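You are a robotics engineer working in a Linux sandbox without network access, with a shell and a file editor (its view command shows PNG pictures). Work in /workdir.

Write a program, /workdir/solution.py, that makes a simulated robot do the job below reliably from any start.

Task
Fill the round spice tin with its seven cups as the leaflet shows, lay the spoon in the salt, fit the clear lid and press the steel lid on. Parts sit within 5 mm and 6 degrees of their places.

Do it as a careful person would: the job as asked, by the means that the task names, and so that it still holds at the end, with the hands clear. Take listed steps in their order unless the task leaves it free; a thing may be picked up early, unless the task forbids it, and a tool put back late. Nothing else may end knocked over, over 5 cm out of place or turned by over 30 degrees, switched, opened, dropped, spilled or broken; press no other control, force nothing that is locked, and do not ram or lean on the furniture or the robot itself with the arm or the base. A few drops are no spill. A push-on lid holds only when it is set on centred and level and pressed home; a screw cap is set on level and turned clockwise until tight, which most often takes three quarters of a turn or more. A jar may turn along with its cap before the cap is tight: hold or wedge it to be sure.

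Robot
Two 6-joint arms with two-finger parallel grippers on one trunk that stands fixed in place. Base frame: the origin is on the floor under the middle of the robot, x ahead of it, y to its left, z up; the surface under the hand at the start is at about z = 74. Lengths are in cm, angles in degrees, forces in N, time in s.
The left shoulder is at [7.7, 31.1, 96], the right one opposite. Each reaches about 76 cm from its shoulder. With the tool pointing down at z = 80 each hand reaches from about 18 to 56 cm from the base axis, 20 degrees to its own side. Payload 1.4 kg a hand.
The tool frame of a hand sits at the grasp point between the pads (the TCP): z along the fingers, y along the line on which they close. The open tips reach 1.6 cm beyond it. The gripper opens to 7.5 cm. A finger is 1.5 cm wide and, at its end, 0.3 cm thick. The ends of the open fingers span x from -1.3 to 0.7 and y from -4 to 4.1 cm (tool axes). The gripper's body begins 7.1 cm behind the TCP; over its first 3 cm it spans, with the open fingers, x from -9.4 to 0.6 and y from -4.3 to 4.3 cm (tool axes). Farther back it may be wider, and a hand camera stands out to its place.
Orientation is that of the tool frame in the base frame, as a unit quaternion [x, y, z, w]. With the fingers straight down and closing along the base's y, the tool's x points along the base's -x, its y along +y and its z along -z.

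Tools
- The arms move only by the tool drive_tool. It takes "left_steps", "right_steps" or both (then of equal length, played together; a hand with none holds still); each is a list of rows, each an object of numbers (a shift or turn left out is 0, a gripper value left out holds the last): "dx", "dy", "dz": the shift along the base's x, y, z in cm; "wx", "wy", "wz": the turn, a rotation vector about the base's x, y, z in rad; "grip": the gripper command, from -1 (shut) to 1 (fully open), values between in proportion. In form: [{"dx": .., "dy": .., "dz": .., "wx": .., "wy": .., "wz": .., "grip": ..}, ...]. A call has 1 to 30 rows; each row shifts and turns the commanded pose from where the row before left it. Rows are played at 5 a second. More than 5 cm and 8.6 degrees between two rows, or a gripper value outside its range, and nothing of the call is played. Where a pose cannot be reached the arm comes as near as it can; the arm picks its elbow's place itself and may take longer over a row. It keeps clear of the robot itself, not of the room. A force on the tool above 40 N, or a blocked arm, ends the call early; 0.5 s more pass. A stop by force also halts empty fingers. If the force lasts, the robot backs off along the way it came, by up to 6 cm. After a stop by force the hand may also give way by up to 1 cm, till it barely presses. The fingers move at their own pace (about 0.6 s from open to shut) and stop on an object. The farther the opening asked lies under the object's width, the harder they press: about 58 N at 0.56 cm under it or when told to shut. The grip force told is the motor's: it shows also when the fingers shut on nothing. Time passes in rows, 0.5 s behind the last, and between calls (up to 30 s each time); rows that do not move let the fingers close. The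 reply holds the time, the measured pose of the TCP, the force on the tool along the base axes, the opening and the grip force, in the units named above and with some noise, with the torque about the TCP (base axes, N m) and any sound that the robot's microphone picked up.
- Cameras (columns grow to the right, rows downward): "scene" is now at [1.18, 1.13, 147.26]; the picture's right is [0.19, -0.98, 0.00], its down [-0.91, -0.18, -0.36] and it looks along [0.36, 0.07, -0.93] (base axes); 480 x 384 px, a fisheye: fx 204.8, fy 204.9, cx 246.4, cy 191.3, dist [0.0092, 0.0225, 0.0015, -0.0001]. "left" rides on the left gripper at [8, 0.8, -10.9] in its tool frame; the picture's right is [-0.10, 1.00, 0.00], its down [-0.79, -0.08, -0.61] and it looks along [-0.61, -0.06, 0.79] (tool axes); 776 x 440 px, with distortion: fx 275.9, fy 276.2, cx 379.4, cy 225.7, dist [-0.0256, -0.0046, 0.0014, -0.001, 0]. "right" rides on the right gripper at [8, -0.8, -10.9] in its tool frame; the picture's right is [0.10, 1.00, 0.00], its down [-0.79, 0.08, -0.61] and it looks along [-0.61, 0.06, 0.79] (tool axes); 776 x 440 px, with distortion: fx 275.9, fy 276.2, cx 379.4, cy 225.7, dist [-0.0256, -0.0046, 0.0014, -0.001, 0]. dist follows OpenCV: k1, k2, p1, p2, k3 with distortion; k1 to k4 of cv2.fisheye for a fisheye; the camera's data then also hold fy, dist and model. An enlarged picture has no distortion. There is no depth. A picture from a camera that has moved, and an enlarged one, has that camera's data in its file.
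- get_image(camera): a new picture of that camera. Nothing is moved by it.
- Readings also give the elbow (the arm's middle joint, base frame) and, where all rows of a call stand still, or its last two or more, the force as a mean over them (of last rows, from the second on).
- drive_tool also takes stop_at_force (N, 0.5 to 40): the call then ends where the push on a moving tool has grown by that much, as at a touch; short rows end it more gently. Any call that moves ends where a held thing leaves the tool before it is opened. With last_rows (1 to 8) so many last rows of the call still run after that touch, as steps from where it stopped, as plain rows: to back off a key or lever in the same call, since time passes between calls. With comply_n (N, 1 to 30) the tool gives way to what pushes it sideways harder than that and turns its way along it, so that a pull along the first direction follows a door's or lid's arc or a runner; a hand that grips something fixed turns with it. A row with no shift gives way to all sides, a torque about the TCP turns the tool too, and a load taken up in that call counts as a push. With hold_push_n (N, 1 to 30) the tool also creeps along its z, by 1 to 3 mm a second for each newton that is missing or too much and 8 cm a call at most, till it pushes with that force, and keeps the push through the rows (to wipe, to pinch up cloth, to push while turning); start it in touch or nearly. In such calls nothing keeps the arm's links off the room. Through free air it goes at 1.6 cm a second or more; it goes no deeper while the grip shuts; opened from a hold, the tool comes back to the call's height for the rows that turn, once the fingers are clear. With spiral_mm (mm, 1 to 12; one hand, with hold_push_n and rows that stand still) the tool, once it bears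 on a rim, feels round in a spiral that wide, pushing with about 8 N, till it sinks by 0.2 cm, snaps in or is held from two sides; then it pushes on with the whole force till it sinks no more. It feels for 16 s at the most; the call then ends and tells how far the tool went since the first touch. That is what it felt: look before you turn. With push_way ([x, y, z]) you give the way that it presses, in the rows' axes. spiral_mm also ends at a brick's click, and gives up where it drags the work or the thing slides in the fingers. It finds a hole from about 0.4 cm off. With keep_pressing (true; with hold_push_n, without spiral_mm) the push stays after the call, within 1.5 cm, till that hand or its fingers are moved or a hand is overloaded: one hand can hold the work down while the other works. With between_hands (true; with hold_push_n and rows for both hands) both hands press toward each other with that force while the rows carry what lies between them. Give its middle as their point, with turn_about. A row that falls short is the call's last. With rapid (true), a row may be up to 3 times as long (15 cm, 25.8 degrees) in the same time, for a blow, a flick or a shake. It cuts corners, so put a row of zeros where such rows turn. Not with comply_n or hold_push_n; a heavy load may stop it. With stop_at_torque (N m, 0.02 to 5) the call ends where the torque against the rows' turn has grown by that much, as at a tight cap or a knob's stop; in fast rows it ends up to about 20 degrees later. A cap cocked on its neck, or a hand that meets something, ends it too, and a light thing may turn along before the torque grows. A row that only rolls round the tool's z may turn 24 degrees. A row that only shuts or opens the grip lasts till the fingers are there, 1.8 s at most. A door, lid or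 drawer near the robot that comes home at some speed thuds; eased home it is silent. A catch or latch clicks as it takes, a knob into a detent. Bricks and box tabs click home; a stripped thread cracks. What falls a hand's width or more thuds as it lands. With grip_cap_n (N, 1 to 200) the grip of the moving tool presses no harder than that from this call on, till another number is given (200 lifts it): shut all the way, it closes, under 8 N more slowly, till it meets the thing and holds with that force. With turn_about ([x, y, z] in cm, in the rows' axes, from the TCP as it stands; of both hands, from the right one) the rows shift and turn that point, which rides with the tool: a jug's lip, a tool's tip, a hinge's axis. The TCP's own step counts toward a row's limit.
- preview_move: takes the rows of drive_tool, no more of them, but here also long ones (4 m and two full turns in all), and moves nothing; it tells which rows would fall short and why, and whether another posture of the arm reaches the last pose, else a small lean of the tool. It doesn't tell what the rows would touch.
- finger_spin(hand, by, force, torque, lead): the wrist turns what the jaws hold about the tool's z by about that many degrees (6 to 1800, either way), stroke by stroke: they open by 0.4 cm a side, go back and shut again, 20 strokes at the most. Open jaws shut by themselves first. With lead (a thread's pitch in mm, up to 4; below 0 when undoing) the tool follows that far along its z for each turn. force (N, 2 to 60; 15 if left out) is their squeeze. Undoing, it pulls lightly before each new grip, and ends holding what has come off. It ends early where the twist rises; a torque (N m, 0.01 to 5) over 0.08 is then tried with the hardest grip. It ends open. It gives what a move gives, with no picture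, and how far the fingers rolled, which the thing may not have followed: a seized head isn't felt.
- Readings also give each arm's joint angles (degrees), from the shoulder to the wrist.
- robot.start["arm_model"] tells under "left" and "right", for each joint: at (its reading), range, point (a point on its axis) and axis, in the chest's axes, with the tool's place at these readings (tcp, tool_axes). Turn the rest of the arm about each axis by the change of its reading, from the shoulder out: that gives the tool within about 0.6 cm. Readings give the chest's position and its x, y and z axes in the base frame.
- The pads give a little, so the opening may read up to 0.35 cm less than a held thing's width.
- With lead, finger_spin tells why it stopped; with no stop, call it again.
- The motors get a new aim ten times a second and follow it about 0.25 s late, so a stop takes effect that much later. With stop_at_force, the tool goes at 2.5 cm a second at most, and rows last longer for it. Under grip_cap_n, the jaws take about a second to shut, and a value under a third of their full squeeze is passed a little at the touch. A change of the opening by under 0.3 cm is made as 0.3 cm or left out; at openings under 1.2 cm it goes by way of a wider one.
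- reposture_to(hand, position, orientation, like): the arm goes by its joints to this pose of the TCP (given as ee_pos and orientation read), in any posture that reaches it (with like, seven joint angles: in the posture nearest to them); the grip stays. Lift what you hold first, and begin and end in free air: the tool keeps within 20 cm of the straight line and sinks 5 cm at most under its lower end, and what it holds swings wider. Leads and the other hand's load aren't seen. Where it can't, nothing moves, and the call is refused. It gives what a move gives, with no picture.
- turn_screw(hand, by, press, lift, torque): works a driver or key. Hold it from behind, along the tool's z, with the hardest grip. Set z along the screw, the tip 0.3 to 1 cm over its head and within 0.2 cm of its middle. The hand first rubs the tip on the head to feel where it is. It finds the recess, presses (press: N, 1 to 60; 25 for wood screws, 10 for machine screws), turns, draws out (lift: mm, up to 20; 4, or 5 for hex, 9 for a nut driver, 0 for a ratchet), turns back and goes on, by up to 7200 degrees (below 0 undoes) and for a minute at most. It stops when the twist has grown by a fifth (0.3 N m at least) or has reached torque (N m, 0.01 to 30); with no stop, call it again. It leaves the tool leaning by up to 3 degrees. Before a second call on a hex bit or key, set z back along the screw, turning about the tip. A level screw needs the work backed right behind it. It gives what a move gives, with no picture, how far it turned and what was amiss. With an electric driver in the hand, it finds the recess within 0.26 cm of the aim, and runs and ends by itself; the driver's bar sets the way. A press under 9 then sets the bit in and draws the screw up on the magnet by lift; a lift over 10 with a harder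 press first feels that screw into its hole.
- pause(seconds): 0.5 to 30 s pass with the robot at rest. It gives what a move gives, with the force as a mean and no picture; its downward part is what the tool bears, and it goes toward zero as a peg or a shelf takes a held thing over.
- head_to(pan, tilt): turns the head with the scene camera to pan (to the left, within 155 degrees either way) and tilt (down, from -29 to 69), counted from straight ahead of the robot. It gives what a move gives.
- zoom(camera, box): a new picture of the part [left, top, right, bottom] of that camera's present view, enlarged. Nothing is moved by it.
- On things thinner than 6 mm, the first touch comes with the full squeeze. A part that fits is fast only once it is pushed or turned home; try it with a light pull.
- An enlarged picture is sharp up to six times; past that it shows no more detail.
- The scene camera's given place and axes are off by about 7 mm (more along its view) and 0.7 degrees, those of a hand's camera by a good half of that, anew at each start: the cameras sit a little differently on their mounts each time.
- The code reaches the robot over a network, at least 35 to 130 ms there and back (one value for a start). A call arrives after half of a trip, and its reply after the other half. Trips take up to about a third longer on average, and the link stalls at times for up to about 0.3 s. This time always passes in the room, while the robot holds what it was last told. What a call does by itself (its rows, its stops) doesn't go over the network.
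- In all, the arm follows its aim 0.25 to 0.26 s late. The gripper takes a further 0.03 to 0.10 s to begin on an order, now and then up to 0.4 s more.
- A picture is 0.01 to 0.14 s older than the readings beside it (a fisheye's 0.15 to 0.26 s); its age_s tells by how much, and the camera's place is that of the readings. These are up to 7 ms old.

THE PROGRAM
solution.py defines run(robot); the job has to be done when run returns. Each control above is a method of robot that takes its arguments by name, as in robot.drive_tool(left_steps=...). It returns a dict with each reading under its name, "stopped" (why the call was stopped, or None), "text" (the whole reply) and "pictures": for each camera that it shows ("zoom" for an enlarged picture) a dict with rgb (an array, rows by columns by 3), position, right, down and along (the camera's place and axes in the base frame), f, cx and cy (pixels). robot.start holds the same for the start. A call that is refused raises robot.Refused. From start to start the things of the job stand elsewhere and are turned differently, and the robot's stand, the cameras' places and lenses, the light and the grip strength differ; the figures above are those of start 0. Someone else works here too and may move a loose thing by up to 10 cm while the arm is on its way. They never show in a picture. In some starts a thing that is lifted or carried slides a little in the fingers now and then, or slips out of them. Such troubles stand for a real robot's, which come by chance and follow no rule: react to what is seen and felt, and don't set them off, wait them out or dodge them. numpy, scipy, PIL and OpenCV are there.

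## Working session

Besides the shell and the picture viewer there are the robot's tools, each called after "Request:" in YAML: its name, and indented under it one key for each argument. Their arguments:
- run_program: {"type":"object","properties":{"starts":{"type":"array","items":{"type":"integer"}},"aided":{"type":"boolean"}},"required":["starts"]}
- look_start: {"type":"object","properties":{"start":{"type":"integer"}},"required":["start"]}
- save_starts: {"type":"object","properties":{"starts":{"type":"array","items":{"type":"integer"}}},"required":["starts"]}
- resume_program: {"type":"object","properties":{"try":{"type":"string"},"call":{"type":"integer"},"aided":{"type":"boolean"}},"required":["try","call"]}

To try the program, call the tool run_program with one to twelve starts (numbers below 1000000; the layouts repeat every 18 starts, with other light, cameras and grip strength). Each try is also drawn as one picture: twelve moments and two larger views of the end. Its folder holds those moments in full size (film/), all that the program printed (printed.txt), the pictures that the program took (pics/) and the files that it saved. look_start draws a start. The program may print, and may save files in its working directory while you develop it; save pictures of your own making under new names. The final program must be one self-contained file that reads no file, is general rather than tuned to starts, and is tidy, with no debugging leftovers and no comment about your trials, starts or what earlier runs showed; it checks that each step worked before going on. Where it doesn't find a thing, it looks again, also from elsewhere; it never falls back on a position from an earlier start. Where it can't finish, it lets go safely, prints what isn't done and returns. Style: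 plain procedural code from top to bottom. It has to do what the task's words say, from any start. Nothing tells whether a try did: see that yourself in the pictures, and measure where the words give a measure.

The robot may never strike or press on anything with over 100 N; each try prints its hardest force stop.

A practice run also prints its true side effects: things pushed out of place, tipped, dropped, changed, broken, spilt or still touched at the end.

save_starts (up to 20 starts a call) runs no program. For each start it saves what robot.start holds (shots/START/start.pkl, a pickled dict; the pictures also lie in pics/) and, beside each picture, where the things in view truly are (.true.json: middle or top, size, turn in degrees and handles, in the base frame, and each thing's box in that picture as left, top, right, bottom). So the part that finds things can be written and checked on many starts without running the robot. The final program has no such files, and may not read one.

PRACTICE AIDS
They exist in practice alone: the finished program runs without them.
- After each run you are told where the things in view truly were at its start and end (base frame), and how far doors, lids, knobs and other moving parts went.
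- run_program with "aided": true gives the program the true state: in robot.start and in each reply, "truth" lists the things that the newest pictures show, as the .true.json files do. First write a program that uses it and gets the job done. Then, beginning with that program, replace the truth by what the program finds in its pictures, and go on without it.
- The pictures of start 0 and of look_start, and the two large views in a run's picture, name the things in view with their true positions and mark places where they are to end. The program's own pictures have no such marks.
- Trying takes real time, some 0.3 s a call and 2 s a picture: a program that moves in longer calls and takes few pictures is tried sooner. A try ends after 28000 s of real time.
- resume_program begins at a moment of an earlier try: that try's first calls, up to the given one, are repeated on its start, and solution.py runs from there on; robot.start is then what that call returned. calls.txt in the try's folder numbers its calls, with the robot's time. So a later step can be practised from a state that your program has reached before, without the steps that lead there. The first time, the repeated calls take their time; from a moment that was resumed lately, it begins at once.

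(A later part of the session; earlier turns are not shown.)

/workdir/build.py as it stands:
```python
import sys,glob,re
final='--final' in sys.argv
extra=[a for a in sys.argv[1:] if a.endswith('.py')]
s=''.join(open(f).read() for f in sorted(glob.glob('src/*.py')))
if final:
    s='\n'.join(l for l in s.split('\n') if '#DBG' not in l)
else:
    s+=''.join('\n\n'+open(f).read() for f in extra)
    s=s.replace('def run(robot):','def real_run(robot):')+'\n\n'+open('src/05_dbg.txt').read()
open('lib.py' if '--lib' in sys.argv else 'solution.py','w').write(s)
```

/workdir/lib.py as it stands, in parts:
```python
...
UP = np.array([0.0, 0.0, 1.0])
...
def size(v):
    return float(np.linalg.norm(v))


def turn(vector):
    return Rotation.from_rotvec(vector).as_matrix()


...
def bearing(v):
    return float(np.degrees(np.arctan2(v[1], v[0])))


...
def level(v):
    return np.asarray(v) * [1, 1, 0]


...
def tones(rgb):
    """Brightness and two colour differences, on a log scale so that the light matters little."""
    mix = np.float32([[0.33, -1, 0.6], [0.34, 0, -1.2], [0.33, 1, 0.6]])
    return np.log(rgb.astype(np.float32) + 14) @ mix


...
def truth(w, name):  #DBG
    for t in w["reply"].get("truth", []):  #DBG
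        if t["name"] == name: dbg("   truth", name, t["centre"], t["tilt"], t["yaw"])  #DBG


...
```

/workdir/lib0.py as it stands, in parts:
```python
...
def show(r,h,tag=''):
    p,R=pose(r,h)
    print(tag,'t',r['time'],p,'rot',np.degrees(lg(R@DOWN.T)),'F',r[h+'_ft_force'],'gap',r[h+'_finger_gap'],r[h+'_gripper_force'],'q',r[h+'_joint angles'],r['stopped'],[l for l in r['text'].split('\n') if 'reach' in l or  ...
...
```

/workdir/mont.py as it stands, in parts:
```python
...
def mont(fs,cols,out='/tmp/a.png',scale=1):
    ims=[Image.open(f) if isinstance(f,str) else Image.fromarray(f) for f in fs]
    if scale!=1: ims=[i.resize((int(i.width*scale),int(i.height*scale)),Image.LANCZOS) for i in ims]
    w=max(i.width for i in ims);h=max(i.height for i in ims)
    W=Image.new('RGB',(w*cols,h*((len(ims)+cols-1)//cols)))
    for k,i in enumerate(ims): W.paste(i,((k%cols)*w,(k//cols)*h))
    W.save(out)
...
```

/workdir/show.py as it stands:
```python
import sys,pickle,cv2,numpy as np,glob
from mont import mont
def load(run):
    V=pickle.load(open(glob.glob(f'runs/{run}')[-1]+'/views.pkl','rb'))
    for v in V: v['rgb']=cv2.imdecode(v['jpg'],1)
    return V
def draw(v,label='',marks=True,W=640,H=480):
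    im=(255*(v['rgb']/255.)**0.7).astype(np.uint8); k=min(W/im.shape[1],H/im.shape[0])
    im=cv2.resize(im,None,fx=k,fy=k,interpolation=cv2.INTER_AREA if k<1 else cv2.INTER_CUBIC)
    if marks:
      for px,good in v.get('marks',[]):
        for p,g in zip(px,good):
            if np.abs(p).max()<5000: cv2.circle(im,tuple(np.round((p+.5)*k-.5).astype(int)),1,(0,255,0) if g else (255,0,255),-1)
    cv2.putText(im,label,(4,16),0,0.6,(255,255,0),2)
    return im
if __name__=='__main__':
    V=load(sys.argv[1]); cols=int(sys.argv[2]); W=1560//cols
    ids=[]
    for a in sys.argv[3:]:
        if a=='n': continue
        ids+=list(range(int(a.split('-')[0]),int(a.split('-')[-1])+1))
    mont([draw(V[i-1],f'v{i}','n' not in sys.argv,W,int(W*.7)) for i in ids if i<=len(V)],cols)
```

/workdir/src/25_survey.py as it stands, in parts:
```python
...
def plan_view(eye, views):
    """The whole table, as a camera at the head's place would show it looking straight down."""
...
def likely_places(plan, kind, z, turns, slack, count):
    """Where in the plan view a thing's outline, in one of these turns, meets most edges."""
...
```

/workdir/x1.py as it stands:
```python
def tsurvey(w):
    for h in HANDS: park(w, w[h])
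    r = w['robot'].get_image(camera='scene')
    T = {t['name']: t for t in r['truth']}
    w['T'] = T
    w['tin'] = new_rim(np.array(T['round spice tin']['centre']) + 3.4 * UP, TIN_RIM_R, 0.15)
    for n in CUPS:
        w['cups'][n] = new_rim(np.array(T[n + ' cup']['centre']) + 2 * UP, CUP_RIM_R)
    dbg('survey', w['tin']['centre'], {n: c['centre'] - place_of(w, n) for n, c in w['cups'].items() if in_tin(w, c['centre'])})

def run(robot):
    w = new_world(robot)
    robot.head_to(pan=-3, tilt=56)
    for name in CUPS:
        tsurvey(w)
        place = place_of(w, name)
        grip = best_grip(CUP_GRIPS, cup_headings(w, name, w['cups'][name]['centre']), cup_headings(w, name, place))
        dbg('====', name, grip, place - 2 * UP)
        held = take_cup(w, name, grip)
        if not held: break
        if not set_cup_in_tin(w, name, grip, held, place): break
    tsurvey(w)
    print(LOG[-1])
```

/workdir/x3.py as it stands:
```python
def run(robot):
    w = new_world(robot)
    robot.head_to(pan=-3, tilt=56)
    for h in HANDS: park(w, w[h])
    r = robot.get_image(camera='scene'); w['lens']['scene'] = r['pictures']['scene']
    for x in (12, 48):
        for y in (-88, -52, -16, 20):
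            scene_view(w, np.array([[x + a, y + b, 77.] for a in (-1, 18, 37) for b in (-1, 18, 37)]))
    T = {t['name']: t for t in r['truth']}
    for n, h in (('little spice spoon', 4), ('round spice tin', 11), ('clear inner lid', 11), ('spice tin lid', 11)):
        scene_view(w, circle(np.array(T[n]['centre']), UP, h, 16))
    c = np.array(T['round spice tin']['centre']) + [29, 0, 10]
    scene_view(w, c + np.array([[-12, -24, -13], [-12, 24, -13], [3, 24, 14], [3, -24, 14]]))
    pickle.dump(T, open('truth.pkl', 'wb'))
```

```bash
cd /workdir; cat mont.py; cat > t1.py <<'E'
import show,cv2,numpy as np,glob
from mont import mont
ims=[]
for r in sorted(glob.glob('runs/013_*')):
    V=show.load(r[5:]); ims.append(show.draw(V[12],r[9:],False,520,380))
mont(ims,3)
E
python3 t1.py
```

```text
import sys
from PIL import Image
def mont(fs,cols,out='/tmp/a.png',scale=1):
    ims=[Image.open(f) if isinstance(f,str) else Image.fromarray(f) for f in fs]
    if scale!=1: ims=[i.resize((int(i.width*scale),int(i.height*scale)),Image.LANCZOS) for i in ims]
    w=max(i.width for i in ims);h=max(i.height for i in ims)
    W=Image.new('RGB',(w*cols,h*((len(ims)+cols-1)//cols)))
    for k,i in enumerate(ims): W.paste(i,((k%cols)*w,(k//cols)*h))
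    W.save(out)
if __name__=='__main__': mont(sys.argv[3:],int(sys.argv[1]),scale=float(sys.argv[2]))
```

View /tmp/a.png

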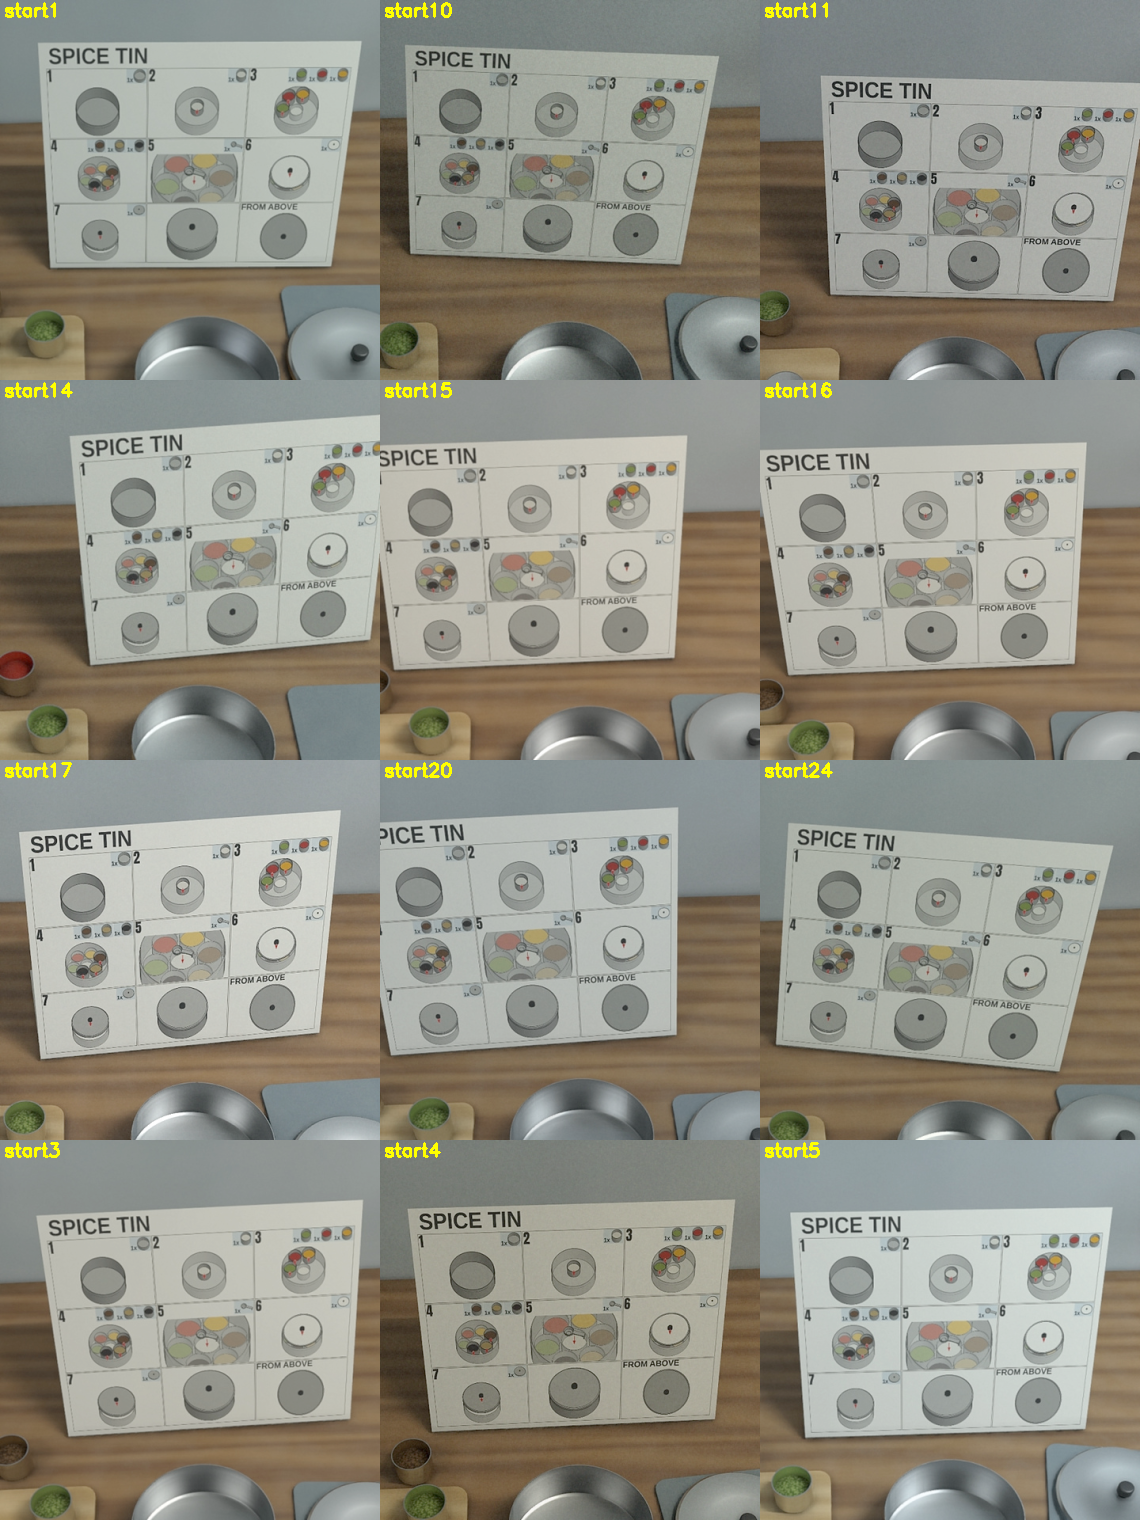

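```bash
cd /workdir; python3 build.py --lib; cat > data.py <<'E'
import show,cv2,numpy as np,glob,pickle
from lib import *
def prep(v):
    v['tones']=cv2.GaussianBlur(tones(v['rgb']),(0,0),0.7); v.pop('marks',None); v.pop('edges',None); return v
def sets():
    for r in sorted(glob.glob('runs/013_*'),key=lambda s:int(s.split('start')[1])):
        V=[prep(v) for v in show.load(r[5:])]
        yield int(r.split('start')[1]),V,pickle.load(open(r+'/truth.pkl','rb'))
E
cat > t2.py <<'E'
from data import *
from mont import mont
import time
ims=[]
for s,V,T in sets():
    t=time.time()
    plan=plan_view(V[0]['eye'],V[:8])
    t1=time.time()
    B=likely_places(plan,'board',74.8,[turn(np.radians(a)*UP) for a in range(-45,45,3)],3,2)
    tin=likely_places(plan,'tin',80.8,[np.eye(3)],3,4)
    cups=likely_places(plan,'cup',78.5,[np.eye(3)],3,14)
    t2=time.time()
    tb=T['square beech board']
    print(s,'%.1f %.1f'%(t1-t,t2-t1),'board',B[0]['centre'][:2]-tb['centre'][:2],bearing(B[0]['rot'][:,0]).__round__(),tb['yaw'],'%.2f %.2f'%(B[0]['score'],B[1]['score']))
    def name(c):
        n=min(T,key=lambda n:size(level(np.array(T[n]['centre'])-c['centre']))); d=size(level(np.array(T[n]['centre'])-c['centre']))
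        return (n[:5] if d<3 else '-')+':%.2f'%c['score']
    print('   ',[name(c) for c in tin]); print('   ',' '.join(name(c) for c in cups))
    if len(ims)<4: ims.append(show.draw(plan,str(s),False,800,400))
mont(ims,2)
E
python3 t2.py
```

```text
Traceback (most recent call last):
  File "/workdir/t2.py", line 13, in <module>
    tb=T['square beech board']
       ~^^^^^^^^^^^^^^^^^^^^^^
KeyError: 'square beech board'
```

View /tmp/a.png

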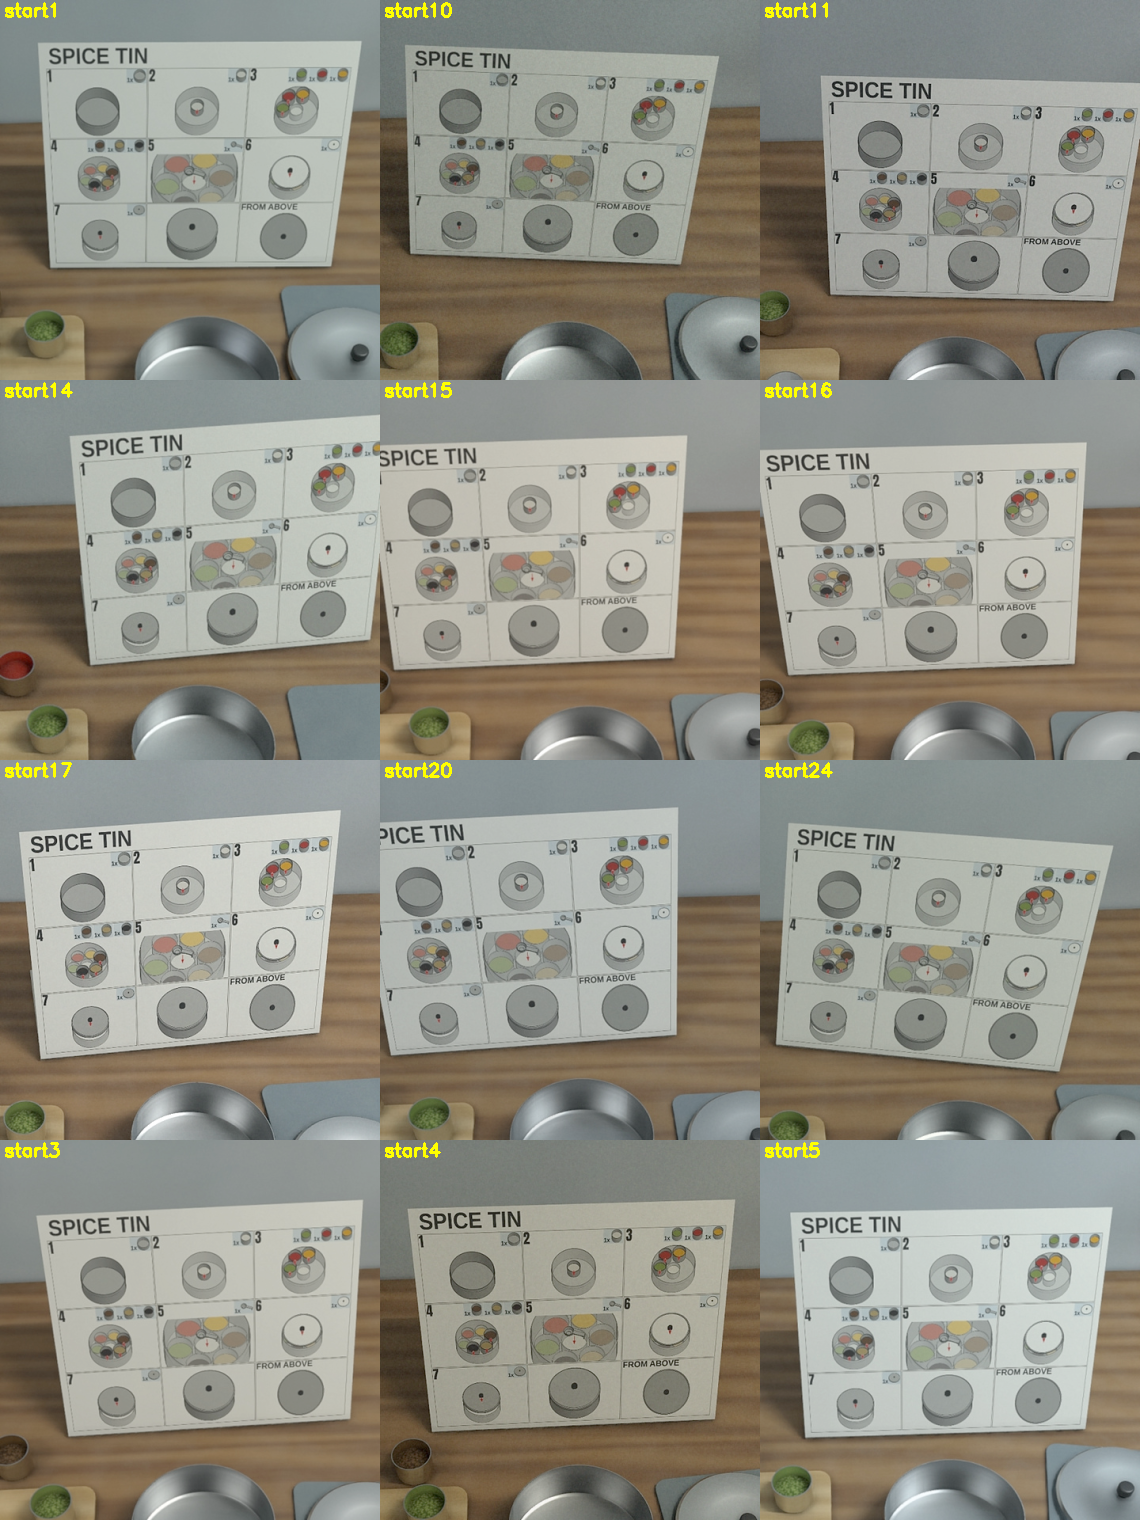

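```bash
cd /workdir; python3 - <<'E'
import pickle,glob
for r in sorted(glob.glob('runs/013_*')):
    T=pickle.load(open(r+'/truth.pkl','rb'))
    print(r[9:],[(n,t['size'],t['yaw']) for n,t in T.items() if 'cup' not in n and 'spoon' not in n and 'lid' not in n and 'tin' not in n])
print(T)
E
```

```text
start1 [('grey drying mat', [37.0, 29.0, 0.5], -92.0)]
start10 [('grey drying mat', [37.0, 29.0, 0.5], -98.0)]
start11 [('grey drying mat', [37.0, 29.0, 0.5], -87.0)]
start14 [('grey drying mat', [37.0, 29.0, 0.5], -90.0)]
start15 [('grey drying mat', [37.0, 29.0, 0.5], -92.0)]
start16 [('grey drying mat', [37.0, 29.0, 0.5], -92.0), ('square beech board', [28.0, 28.0, 0.8], -90.0)]
start17 [('grey drying mat', [37.0, 29.0, 0.5], -88.0)]
start20 []
start24 []
start3 [('grey drying mat', [37.0, 29.0, 0.5], -94.0), ('square beech board', [28.0, 28.0, 0.8], -90.0)]
start4 [('grey drying mat', [37.0, 29.0, 0.5], -86.0)]
start5 [('grey drying mat', [37.0, 29.0, 0.5], -99.0)]
{'round spice tin': {'name': 'round spice tin', 'centre': [51.3, -13.3, 77.4], 'size': [17.8, 17.8, 6.8], 'yaw': -85.0, 'tilt': 0, 'foot_top_z': [74.0, 80.8]}, 'salt cup': {'name': 'salt cup', 'centre': [39.3, 0.8, 76.5], 'size': [5.4, 5.4, 4.0], 'yaw': 168.0, 'tilt': 13, 'foot_top_z': [73.8, 79.1]}, 'turmeric cup': {'name': 'turmeric cup', 'centre': [38.3, 19.4, 76.8], 'size': [5.4, 5.4, 4.0], 'yaw': 0.0, 'tilt': 0, 'foot_top_z': [74.8, 78.8]}, 'chilli cup': {'name': 'chilli cup', 'centre': [65.1, 26.8, 76.6], 'size': [5.4, 5.4, 4.0], 'yaw': -36.0, 'tilt': 17, 'foot_top_z': [73.6, 79.6]}, 'fennel cup': {'name': 'fennel cup', 'centre': [59.0, 7.5, 76.8], 'size': [5.4, 5.4, 4.0], 'yaw': -90.0, 'tilt': 0, 'foot_top_z': [74.8, 78.8]}, 'mustard cup': {'name': 'mustard cup', 'centre': [39.8, 29.1, 76.8], 'size':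 [5.4, 5.4, 4.0], 'yaw': 52.0, 'tilt': 0, 'foot_top_z': [74.8, 78.8]}, 'coriander cup': {'name': 'coriander cup', 'centre': [49.7, 20.9, 76.8], 'size': [5.4, 5.4, 4.0], 'yaw': 39.0, 'tilt': 0, 'foot_top_z': [74.8, 78.8]}, 'cumin cup': {'name': 'cumin cup', 'centre': [66.2, 16.0, 76.4], 'size': [5.4, 5.4, 4.0], 'yaw': 127.0, 'tilt': 11, 'foot_top_z': [73.7, 79.1]}, 'little spice spoon': {'name': 'little spice spoon', 'centre': [50.5, 9.7, 75.2], 'size': [4.4, 2.1, 0.9], 'yaw': -30.0, 'tilt': 0, 'foot_top_z': [74.8, 75.7]}, 'clear inner lid': {'name': 'clear inner lid', 'centre': [52.4, -57.7, 75.5], 'size': [16.9, 16.9, 2.1], 'yaw': -178.0, 'tilt': 0, 'foot_top_z': [74.5, 76.6]}, 'spice tin lid': {'name': 'spice tin lid', 'centre': [57.1, -37.8, 76.1], 'size': [18.5, 18.5, 3.1], 'yaw': 81.0, 'tilt': 0, 'foot_top_z': [74.5, 77.6]}, 'grey drying mat': {'name': 'grey drying mat', 'centre': [51.0, -45.4, 74.2], 'size': [37.0, 29.0, 0.5], 'yaw': -99.0, 'tilt': 0, 'foot_top_z': [74.0, 74.5]}}
```

```bash
cd /workdir; cat tab.py | head -20; python3 - <<'E'
import json,glob
for s in range(18):
    T={}
    for f in glob.glob(f'shots/{s}/**/*.true.json',recursive=True):
        d=json.load(open(f))
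        d=d if isinstance(d,list) else d.get('things',d)
        for t in d: T[t['name']]=t
    print(s,T['round spice tin']['centre'],T['round spice tin']['yaw'],[ (n,t.get('yaw')) for n,t in T.items() if 'board' in n or 'mat' in n or 'leaf' in n])
print(T['round spice tin'])
E
ls shots/0 shots/0/pics start0/pics pics | head -60
```

```text
import json,pickle,sys
for s in range(18):
    T={}
    for c in ['scene','right','left']:
        for t in json.load(open(f'shots/{s}/pics/000_{c}.true.json'))['things']: T[t['name']]=t
    d=pickle.load(open(f'shots/{s}/start.pkl','rb'))
    print('---',s,d['left_ee_pos'],d['right_ee_pos'],d['head pan, tilt'],d['chest position'])
    for n,t in T.items(): print('  ',n.ljust(22),t['centre'],t['size'],t['yaw'],t['tilt'],t['foot_top_z'])
0 [43.5, -12.0, 77.4] -90.0 [('square beech board', -90.0), ('grey drying mat', -91.0), ('spice tin leaflet', -88.0)]
1 [49.1, -12.8, 77.4] -84.0 [('square beech board', -90.0), ('grey drying mat', -92.0)]
2 [53.5, -2.0, 77.4] -90.0 [('grey drying mat', -89.0), ('square beech board', -90.0)]
3 [43.5, -2.0, 77.4] -90.0 [('grey drying mat', -94.0), ('square beech board', -90.0)]
4 [43.5, -7.0, 77.4] -90.0 [('grey drying mat', -86.0), ('square beech board', -90.0)]
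5 [51.3, -13.3, 77.4] -85.0 [('grey drying mat', -99.0), ('square beech board', -90.0)]
6 [51.7, -24.2, 77.4] -88.0 []
7 [50.5, -23.7, 77.4] -90.0 [('grey drying mat', -92.0)]
8 [42.0, -10.3, 77.4] -91.0 [('square beech board', -90.0), ('grey drying mat', -88.0), ('spice tin leaflet', -99.0)]
9 [48.5, -7.0, 77.4] -90.0 [('square beech board', -90.0), ('grey drying mat', -90.0)]
10 [35.4, -14.4, 77.4] -83.0 [('grey drying mat', -98.0), ('spice tin leaflet', -96.0), ('square beech board', -90.0)]
11 [42.2, -7.8, 77.4] -90.0 [('square beech board', -90.0), ('grey drying mat', -87.0), ('spice tin leaflet', -94.0)]
12 [37.9, -24.8, 77.4] -89.0 [('grey drying mat', -90.0), ('spice tin leaflet', -83.0), ('square beech board', -90.0)]
13 [53.5, -12.0, 77.4] -90.0 [('square beech board', -90.0)]
14 [48.5, -12.0, 77.4] -90.0 [('square beech board', -90.0)]
15 [50.5, -8.3, 77.4] -94.0 [('grey drying mat', -92.0), ('square beech board', -90.0)]
16 [43.5, -2.0, 77.4] -90.0 [('square beech board', -90.0), ('grey drying mat', -92.0)]
17 [48.5, -17.0, 77.4] -90.0 [('grey drying mat', -88.0), ('square beech board', -92.0), ('spice tin leaflet', -85.0)]
{'name': 'round spice tin', 'centre': [48.5, -17.0, 77.4], 'size': [17.8, 17.8, 6.8], 'yaw': -90.0, 'tilt': 0, 'foot_top_z': [74.0, 80.8], 'box': [3, 188, 132, 285]}
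pics:

shots/0:
pics
start.pkl

shots/0/pics:
000_left.json
000_left.png
000_left.true.json
000_right.json
000_right.png
000_right.true.json
000_scene.json
000_scene.png
000_scene.true.json

start0/pics:
000_left.json
000_left.png
000_right.json
000_right.png
000_scene.json
000_scene.png
```

Request:
look_start:
  start: 10

```text
time: 0.0
left_ee_pos: [27.38, 44.47, 97.01]
left_orientation: [-0.003, 1.0, 0.007, 0.001]
left_ft_force: [-0.5, 0.0, 0.3]
left_torque: [0.0, 0.01, 0.0]
left_finger_gap: 7.5
left_gripper_force: 0.1
left_joint angles: [-29.0, 4.7, 0.0, 101.9, 72.9, 90.6, -28.7]
left_elbow: [9.61, 32.0, 122.29]
right_ee_pos: [34.5, -19.13, 97.09]
right_orientation: [-0.002, 1.0, -0.001, -0.001]
right_ft_force: [-0.7, 0.1, 0.4]
right_torque: [-0.01, -0.01, 0.02]
right_finger_gap: 7.5
right_gripper_force: 0.1
right_joint angles: [18.3, 16.5, 0.0, 87.8, 75.9, 90.1, 18.1]
right_elbow: [14.99, -27.02, 121.3]
chest position: [0.01, 0.01, 96.0]
chest axes: [[1.0, 0.0, 0.0], [0.0, 1.0, 0.0], [0.0, 0.0, 1.0]]
head pan, tilt: [-7.9, 68.8]
pictures: runs/014_start10/pics/000_scene.png, runs/014_start10/pics/000_right.png, runs/014_start10/pics/000_left.png
```

```bash
cd /workdir; python3 mont.py 2 1.6 runs/014_start10/pics/000_scene.png runs/014_start10/pics/000_right.png; ls runs/014_start10/ runs/014_start10/pics; cat runs/014_start10/pics/000_right.json | head -30
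```

```text
runs/014_start10/:
pics

runs/014_start10/pics:
000_left.json
000_left.png
000_right.json
000_right.png
000_scene.json
000_scene.png
{"position": [26.5, -19.86, 108.1], "right": [-0.101, 0.9949, -0.0014], "down": [0.7883, 0.0809, 0.61], "along": [0.6069, 0.0605, -0.7924], "f": 275.9, "cx": 379.4, "cy": 225.7, "fy": 276.2, "dist": [-0.0256, -0.0046, 0.0014, -0.001, 0], "model": "radial", "age_s": 0.051}
```

View /tmp/a.png

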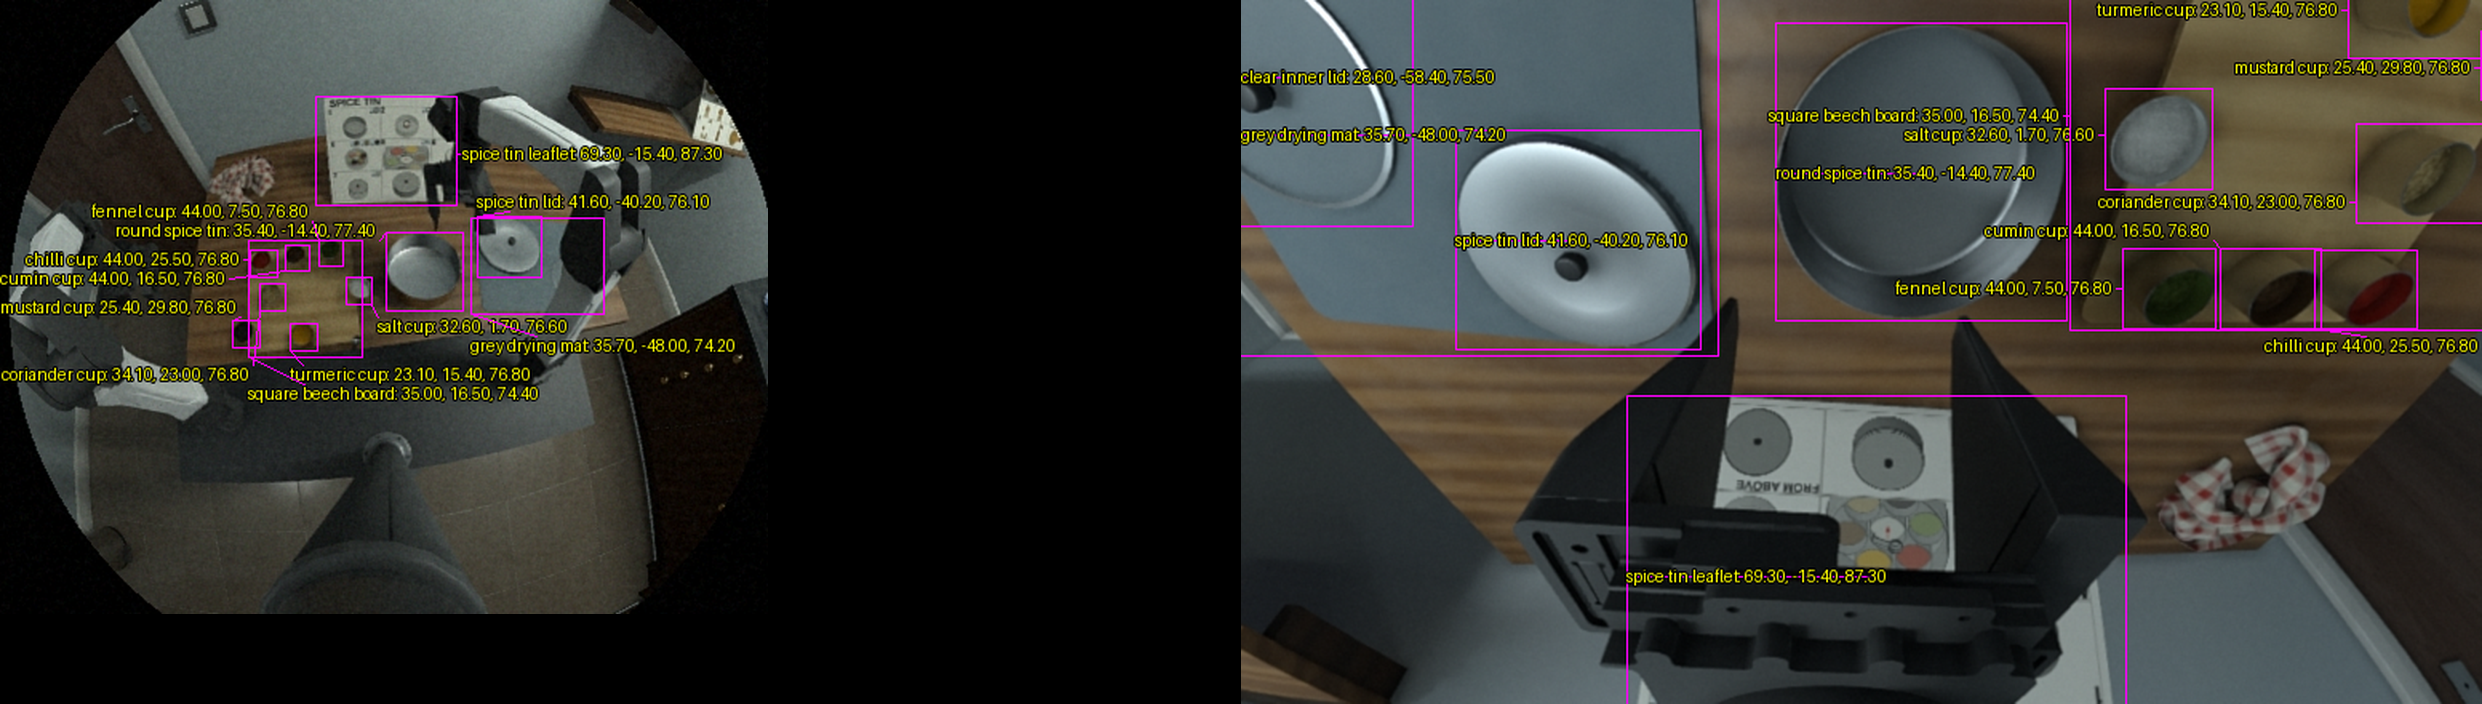

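```bash
cd /workdir; cat >> data.py <<'E'
import json
def board_truth(s):
    for c in ['scene','right','left']:
        for t in json.load(open(f'shots/{s%18}/pics/000_{c}.true.json'))['things']:
            if 'board' in t['name']: return t
    return {'centre':[0,0,0],'yaw':0}
E
sed -i "s/tb=T\['square beech board'\]/tb=board_truth(s)/" t2.py; python3 t2.py
```

```text
1 1.2 0.2 board [ 0.86 -0.33] 0 -90.0 0.44 0.44
    ['round:0.56', '-:0.44', '-:0.25', '-:0.24']
    musta:0.64 cumin:0.62 chill:0.59 salt :0.59 fenne:0.57 -:0.57 turme:0.52 coria:0.51 -:0.35 -:0.35 -:0.34 -:0.31 -:0.31 -:0.31
3 1.1 0.2 board [-0.64  0.06] 0 -90.0 0.58 0.42
    ['round:0.57', '-:0.44', '-:0.25', '-:0.24']
    chill:0.65 cumin:0.64 -:0.63 turme:0.60 fenne:0.57 musta:0.56 coria:0.55 salt :0.54 -:0.43 -:0.39 -:0.38 -:0.37 -:0.36 -:0.34
4 1.1 0.2 board [-0.64  0.98] 0 -90.0 0.49 0.38
    ['round:0.56', '-:0.41', '-:0.29', '-:0.25']
    salt :0.65 cumin:0.63 -:0.62 musta:0.62 chill:0.59 fenne:0.59 turme:0.53 coria:0.49 -:0.40 -:0.37 -:0.37 -:0.35 -:0.34 -:0.33
5 1.1 0.2 board [0.31 1.16] 0 -90.0 0.50 0.43
    ['round:0.57', '-:0.38', '-:0.29', '-:0.26']
    musta:0.63 salt :0.62 -:0.61 turme:0.60 cumin:0.58 fenne:0.57 coria:0.53 chill:0.44 -:0.38 -:0.37 -:0.35 -:0.34 -:0.30 -:0.29
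10 1.1 0.2 board [0.65 1.71] 0 -90.0 0.50 0.41
    ['round:0.55', '-:0.32', '-:0.26', '-:0.25']
    -:0.62 salt :0.61 turme:0.60 musta:0.59 cumin:0.57 chill:0.57 fenne:0.54 coria:0.48 -:0.45 -:0.35 -:0.35 -:0.33 -:0.32 -:0.30
11 1.1 0.2 board [-1.94  1.35] 0 -90.0 0.58 0.44
    ['round:0.56', '-:0.37', '-:0.26', '-:0.24']
    -:0.63 cumin:0.61 fenne:0.58 musta:0.57 turme:0.56 salt :0.55 chill:0.52 coria:0.51 -:0.47 -:0.38 -:0.37 -:0.36 -:0.36 -:0.33
14 1.1 0.2 board [2.53 0.23] 0 -90.0 0.46 0.37
    ['round:0.55', 'spice:0.49', '-:0.27', 'round:0.24']
    chill:0.65 turme:0.61 -:0.58 -:0.57 -:0.57 salt :0.57 musta:0.53 coria:0.48 -:0.37 -:0.35 -:0.35 -:0.35 -:0.32 -:0.29
15 1.0 0.2 board [-0.25 -1.06] 0 -90.0 0.50 0.45
    ['round:0.55', '-:0.42', '-:0.25', '-:0.24']
    chill:0.64 cumin:0.62 musta:0.62 -:0.59 turme:0.59 fenne:0.57 salt :0.55 coria:0.49 -:0.39 -:0.37 -:0.36 -:0.33 -:0.30 -:0.29
16 1.0 0.2 board [0.11 0.99] 0 -90.0 0.53 0.39
    ['round:0.57', '-:0.46', '-:0.29', '-:0.26']
    chill:0.66 cumin:0.64 -:0.60 turme:0.60 fenne:0.57 musta:0.56 salt :0.55 coria:0.49 -:0.44 -:0.40 -:0.37 -:0.37 -:0.33 -:0.32
17 1.0 0.2 board [0.93 0.2 ] -3 -92.0 0.55 0.45
    ['round:0.57', '-:0.43', '-:0.25', '-:0.25']
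    chill:0.68 musta:0.65 cumin:0.63 -:0.61 turme:0.61 fenne:0.59 salt :0.55 coria:0.52 -:0.39 -:0.38 -:0.38 -:0.35 -:0.33 -:0.30
20 1.0 0.2 board [0.68 0.8 ] 0 -90.0 0.48 0.41
    ['round:0.56', '-:0.45', '-:0.29', '-:0.24']
    chill:0.64 cumin:0.62 musta:0.61 turme:0.59 fenne:0.57 salt :0.55 -:0.54 coria:0.46 -:0.36 -:0.36 -:0.32 -:0.29 -:0.28 -:0.28
24 1.1 0.2 board [47.9   6.34] 0 0 0.59 0.43
    ['round:0.55', '-:0.31', '-:0.23', '-:0.22']
    chill:0.66 musta:0.66 cumin:0.64 turme:0.62 -:0.58 fenne:0.58 coria:0.55 salt :0.55 -:0.38 -:0.37 -:0.34 -:0.33 -:0.32 -:0.28
```

View /tmp/a.png

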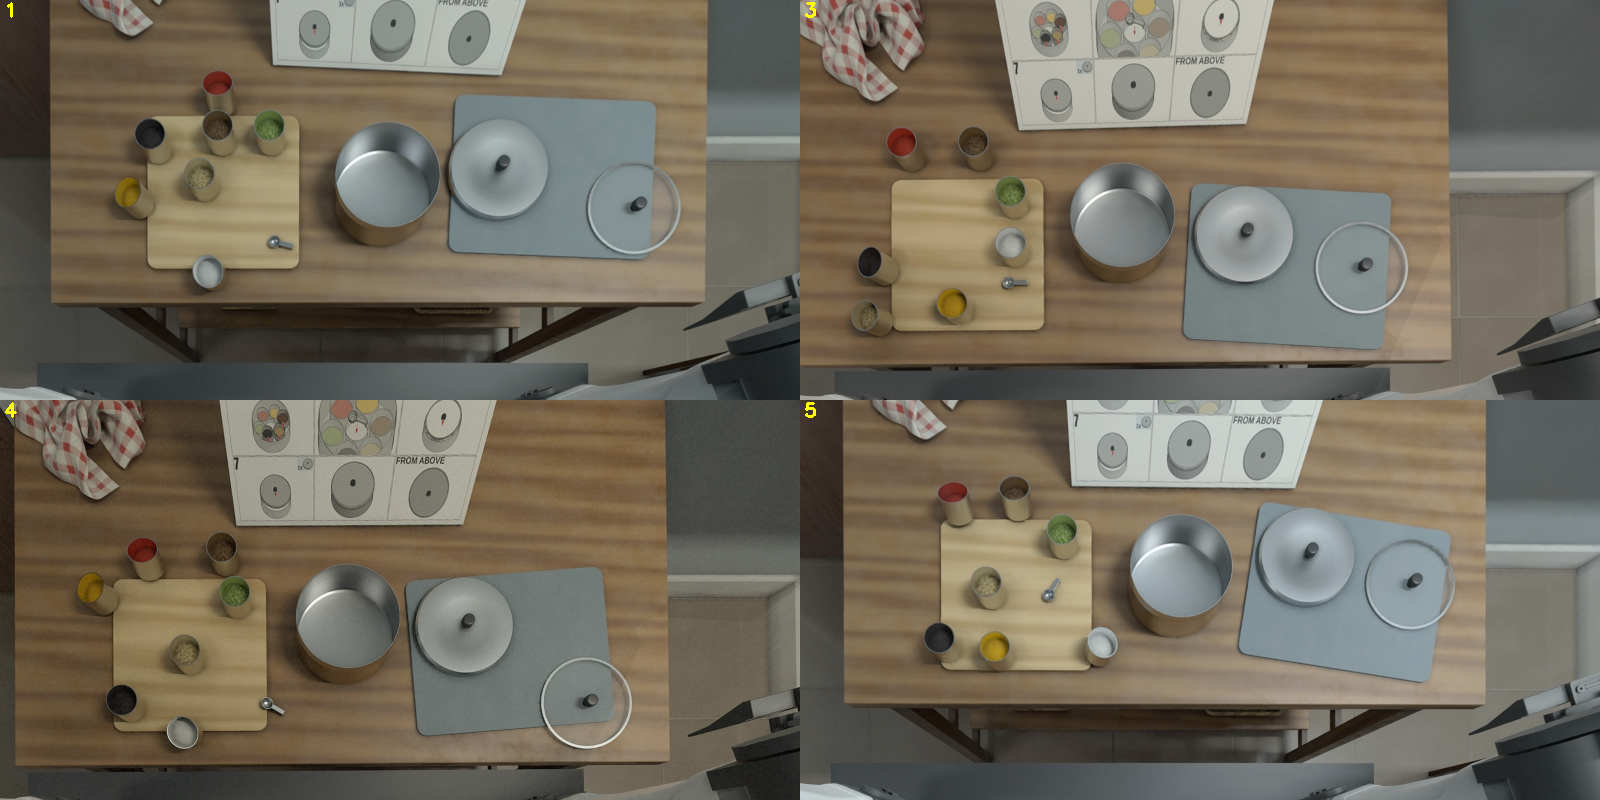

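```bash
cd /workdir; cat x2.py; ls runs | tr '\n' ' '; head -70 runs/012*/log.txt | cut -c1-200; grep -n -i "command" runs/012*/calls.txt | head -3
```

```text
def run(robot):
    w = new_world(robot); out = []
    for hand, P, R in (('left', np.array([45, 8, 88.]), tool_turn(-40, 20)), ('right', np.array([55, -10, 88.]), tool_turn(-10, 38))):
        arm = w[hand]
        cp, cr = arm['pos'].copy(), arm['rot'].copy()
        def cmd(p, r, extra=1):
            nonlocal cp, cr
            m = np.r_[p - cp, turn_vector(r @ cr.T)]
            n = int(max(size(m[:3]) / 3, size(m[3:]) / 0.12)) + 1
            rows = [dict(zip(("dx", "dy", "dz", "wx", "wy", "wz"), (m / n).tolist()))] * n + [{'dx': 0.}] * extra
            rep = note(w, robot.drive_tool(**{hand + '_steps': rows})); cp, cr = p, r
            out.append((hand, rep['time'], inverse(arm, cp, cr)[0], inverse(arm, arm['pos'], arm['rot'])[0], np.array(rep[hand + '_joint angles'])[[0, 1, 3, 4, 5, 6]], rep[hand + '_ft_force']))
        cmd(P, R); cmd(P, R, 10)
        q = inverse(arm, P, R)[0]
        for d in [0.15] * 12 + [0] * 3 + [-0.15] * 20 + [0] * 3 + [2, 0, 0, -2, 0, 0, 1, -1, 1, -1, 0.6, -0.6, 0.6, -0.6]:
            q = q + d
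            cmd(*forward(arm, q)[:2])
        park(w, arm)
    pickle.dump(out, open('out.pkl', 'wb'))
002_start1 003_start4 004_start4 005_start4 006_start15 006_start8 007_start0 008_start0 008_start12 008_start13 008_start2 008_start6 008_start7 008_start9 009_start8 010_start8 011_start8 012_start21 012_start8 013_start1 013_start10 013_start11 013_start14 013_start15 013_start16 013_start17 013_start20 013_start24 013_start3 013_start4 013_start5 014_start10 ==> runs/012_start21/log.txt <==


==> runs/012_start8/log.txt <==
```

```bash
cd /workdir; python3 - <<'E'
import pickle,numpy as np
np.set_printoptions(precision=2,suppress=True,linewidth=200,sign=' ',floatmode='fixed')
o=pickle.load(open('runs/012_start8/out.pkl','rb'))
for h,t,qc,qm,qr,f in o[:54]:
    print(h[0],'%.1f'%t,'%.2f'%(qc[0]-o[0][2][0]),qc-qm,np.array(f))
E
```

```text
l 4.0 0.00 [-0.08  0.28 -0.18 -0.10 -0.12 -0.39] [-1.20  1.40 -0.50]
l 6.7 0.00 [-0.06  0.27 -0.15 -0.13 -0.12 -0.38] [-1.20  1.10  0.50]
l 7.7 0.14 [-0.03  0.17  0.03  0.08 -0.30 -0.17] [ 1.60  1.10 -1.10]
l 8.7 0.29 [ 0.16  0.32  0.07  0.24 -0.00  0.00] [ 0.90 -0.20 -0.10]
l 9.6 0.44 [-0.03  0.22  0.09  0.01 -0.31 -0.16] [ 0.00  0.70  0.50]
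l 10.6 0.59 [ 0.08  0.27  0.03  0.24 -0.11  0.05] [ 0.90  0.40  0.00]
l 11.6 0.74 [-0.05 -0.02  0.35 -0.28 -0.10  0.04] [ 6.80 -2.70  0.80]
l 12.6 0.89 [ 0.07  0.17  0.19  0.00 -0.06  0.17] [ 0.40  0.30  1.40]
l 13.6 1.04 [-0.02  0.08  0.05  0.09 -0.10  0.09] [-2.20  2.00  0.30]
l 14.5 1.19 [ 0.02  0.26  0.08  0.09 -0.06  0.15] [ 1.40 -0.20  1.00]
l 15.5 1.34 [-0.01  0.03  0.28 -0.30 -0.13  0.24] [ 1.30 -1.50 -0.20]
l 16.4 1.49 [ 0.08  0.14 -0.04  0.14  0.06  0.44] [-0.50  1.10 -0.50]
l 17.4 1.64 [ 0.19  0.31  0.01  0.26  0.15  0.05] [ 0.00  0.90 -0.10]
l 18.4 1.79 [ 0.09  0.22  0.03 -0.09 -0.05  0.11] [-2.10  0.60 -0.20]
l 19.4 1.79 [ 0.09  0.22  0.03 -0.09 -0.05  0.11] [-1.80  1.60  0.60]
l 20.3 1.79 [ 0.09  0.22  0.03 -0.09 -0.05  0.11] [-1.30  0.90 -0.10]
l 21.3 1.79 [ 0.09  0.22  0.03 -0.09 -0.05  0.11] [-1.60  1.50 -0.10]
l 22.2 1.64 [ 0.02 -0.08  0.02  0.13 -0.14 -0.08] [ 2.30 -2.30  0.90]
l 23.2 1.49 [-0.14 -0.25  0.42 -0.43 -0.32 -0.23] [-0.20  0.90 -0.20]
l 24.2 1.34 [-0.13 -0.23 -0.10  0.13 -0.19 -0.38] [-1.50  0.50 -0.10]
l 25.1 1.19 [-0.26 -0.53  0.69 -0.48 -0.38 -0.36] [ 1.00 -1.00  1.10]
l 26.1 1.04 [-0.33 -0.33 -0.05  0.12 -0.19  0.02] [ 5.90 -4.50 -0.90]
l 27.1 0.89 [-0.28 -0.36  0.22 -0.10 -0.27 -0.05] [ 1.60 -0.90 -0.90]
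l 28.0 0.74 [-0.19 -0.45 -0.01 -0.18 -0.02 -0.02] [-0.50  1.10 -1.10]
l 29.0 0.59 [-0.30 -0.56  0.27 -0.33 -0.24 -0.21] [-1.10 -0.70 -0.90]
l 29.9 0.44 [-0.38 -0.32 -0.02 -0.14 -0.35 -0.27] [-1.60  0.10 -1.60]
l 30.9 0.29 [-0.19 -0.29 -0.10  0.07 -0.18 -0.25] [ 1.40 -1.60  0.30]
l 31.9 0.14 [-0.30 -0.22  0.08 -0.06 -0.43 -0.43] [ 1.40 -0.40 -0.20]
l 32.9 -0.01 [-0.32 -0.29  0.23 -0.28 -0.10 -0.40] [ 8.70 -4.80  0.20]
l 33.9 -0.16 [-0.22 -0.35  0.13 -0.03 -0.22 -0.06] [-4.70  2.40 -2.20]
l 34.9 -0.31 [-0.27 -0.51  0.23 -0.30 -0.34 -0.08] [ 0.00  0.00 -0.70]
l 35.8 -0.46 [-0.22 -0.49  0.12 -0.16 -0.18 -0.21] [ 1.40  0.30 -1.10]
l 36.8 -0.61 [-0.40 -0.41  0.02 -0.02 -0.41 -0.25] [-3.50  2.40 -1.70]
l 37.7 -0.76 [-0.15 -0.38  0.10  0.04 -0.20 -0.27] [ 0.90 -1.40  0.40]
l 38.7 -0.91 [-0.28 -0.55  0.50 -0.64 -0.34 -0.40] [-0.30  0.50 -0.70]
l 39.7 -1.06 [-0.36 -0.51  0.33 -0.28 -0.56 -0.46] [-0.50  0.40  0.00]
l 40.6 -1.21 [-0.15 -0.41  0.03 -0.03 -0.30 -0.31] [ 0.50 -0.50 -0.90]
l 41.6 -1.21 [-0.15 -0.43  0.06 -0.05 -0.30 -0.30] [ 1.00 -0.80 -1.50]
l 42.5 -1.21 [-0.15 -0.43  0.08 -0.07 -0.30 -0.30] [-0.50 -0.40 -1.50]
l 43.5 -1.21 [-0.15 -0.43  0.08 -0.07 -0.30 -0.30] [-0.30 -0.90 -0.90]
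l 44.7 0.79 [ 0.01  0.26  0.35 -0.16  0.17  0.32] [-0.40  0.90  0.30]
l 45.6 0.79 [ 0.01  0.26  0.35 -0.16  0.17  0.32] [ 0.20 -0.20  0.50]
l 46.6 0.79 [ 0.01  0.27  0.32 -0.14  0.17  0.31] [-0.30  0.70  0.70]
l 47.8 -1.21 [-0.18 -0.54  0.03 -0.26 -0.35 -0.21] [-0.70 -0.20 -1.10]
l 48.7 -1.21 [-0.14 -0.52  0.02 -0.26 -0.22 -0.19] [-0.30  0.60 -0.90]
l 49.7 -1.21 [-0.14 -0.52  0.02 -0.26 -0.22 -0.19] [ 0.00  0.60 -0.20]
l 50.6 -0.21 [ 0.09  0.40 -0.11  0.49  0.02  0.23] [ 1.90 -1.40  1.00]
l 51.6 -1.21 [-0.11 -0.30 -0.12 -0.10 -0.08  0.06] [ 2.50 -0.90 -0.40]
l 52.6 -0.21 [ 0.18  0.28  0.40 -0.00  0.01 -0.04] [ 2.10 -0.40  0.00]
l 53.5 -1.21 [-0.20 -0.44 -0.18 -0.16 -0.36 -0.22] [-0.30 -0.20 -1.80]
l 54.5 -0.61 [ 0.14  0.20 -0.23  0.22  0.07  0.36] [ 1.20 -0.80  0.00]
l 55.6 -1.21 [-0.08 -0.34 -0.08 -0.22 -0.11 -0.15] [-6.60  2.60 -1.90]
l 56.5 -0.61 [ 0.07  0.25  0.07  0.21 -0.21 -0.14] [-0.30 -0.30 -0.10]
l 57.5 -1.21 [-0.19 -0.34  0.21 -0.40 -0.11 -0.01] [-4.70  1.50 -2.50]
```

```bash
cd /workdir; ls -l --time-style=full-iso x3.py runs/013_*/views.pkl runs/011_start8/views.pkl x1.py| awk '{print $7,$9}'; ls runs/013_start1 runs/013_start1/pics | tr '\n' ' '; tail -3 runs/013_start1/calls.txt | cut -c1-200
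```

```text
15:56:15.995860154 runs/011_start8/views.pkl
16:03:39.523876365 runs/013_start1/views.pkl
16:03:54.344595276 runs/013_start10/views.pkl
16:03:56.465068220 runs/013_start11/views.pkl
16:03:26.273969149 runs/013_start14/views.pkl
16:03:53.523998625 runs/013_start15/views.pkl
16:03:24.823265266 runs/013_start16/views.pkl
16:03:40.093602846 runs/013_start17/views.pkl
16:03:24.637244967 runs/013_start20/views.pkl
16:03:25.868824743 runs/013_start24/views.pkl
16:03:53.676294476 runs/013_start3/views.pkl
16:03:39.217939578 runs/013_start4/views.pkl
16:03:40.306454893 runs/013_start5/views.pkl
15:53:36.013205152 x1.py
16:03:02.347875006 x3.py
runs/013_start1: calls.txt film film.png log.txt pics printed.txt solution.py truth.pkl views.pkl  runs/013_start1/pics: 000_left.json 000_left.png 000_right.json 000_right.png 000_scene.json 000_scene.png 006_scene.json 006_scene.png 007_zoom.json 007_zoom.png 008_zoom.json 008_zoom.png 009_zoom.json 009_zoom.png 010_zoom.json 010_zoom.png 011_zoom.json 011_zoom.png 012_zoom.json 012_zoom.png 013_zoom.json 013_zoom.png 014_zoom.json 014_zoom.png 015_zoom.json 015_zoom.png 016_zoom.json 016_zoom.png 017_zoom.json 017_zoom.png 018_zoom.json 018_zoom.png 019_zoom.json 019_zoom.png 16 14.2 s zoom
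17 14.2 s zoom
18 14.3 s zoom
```

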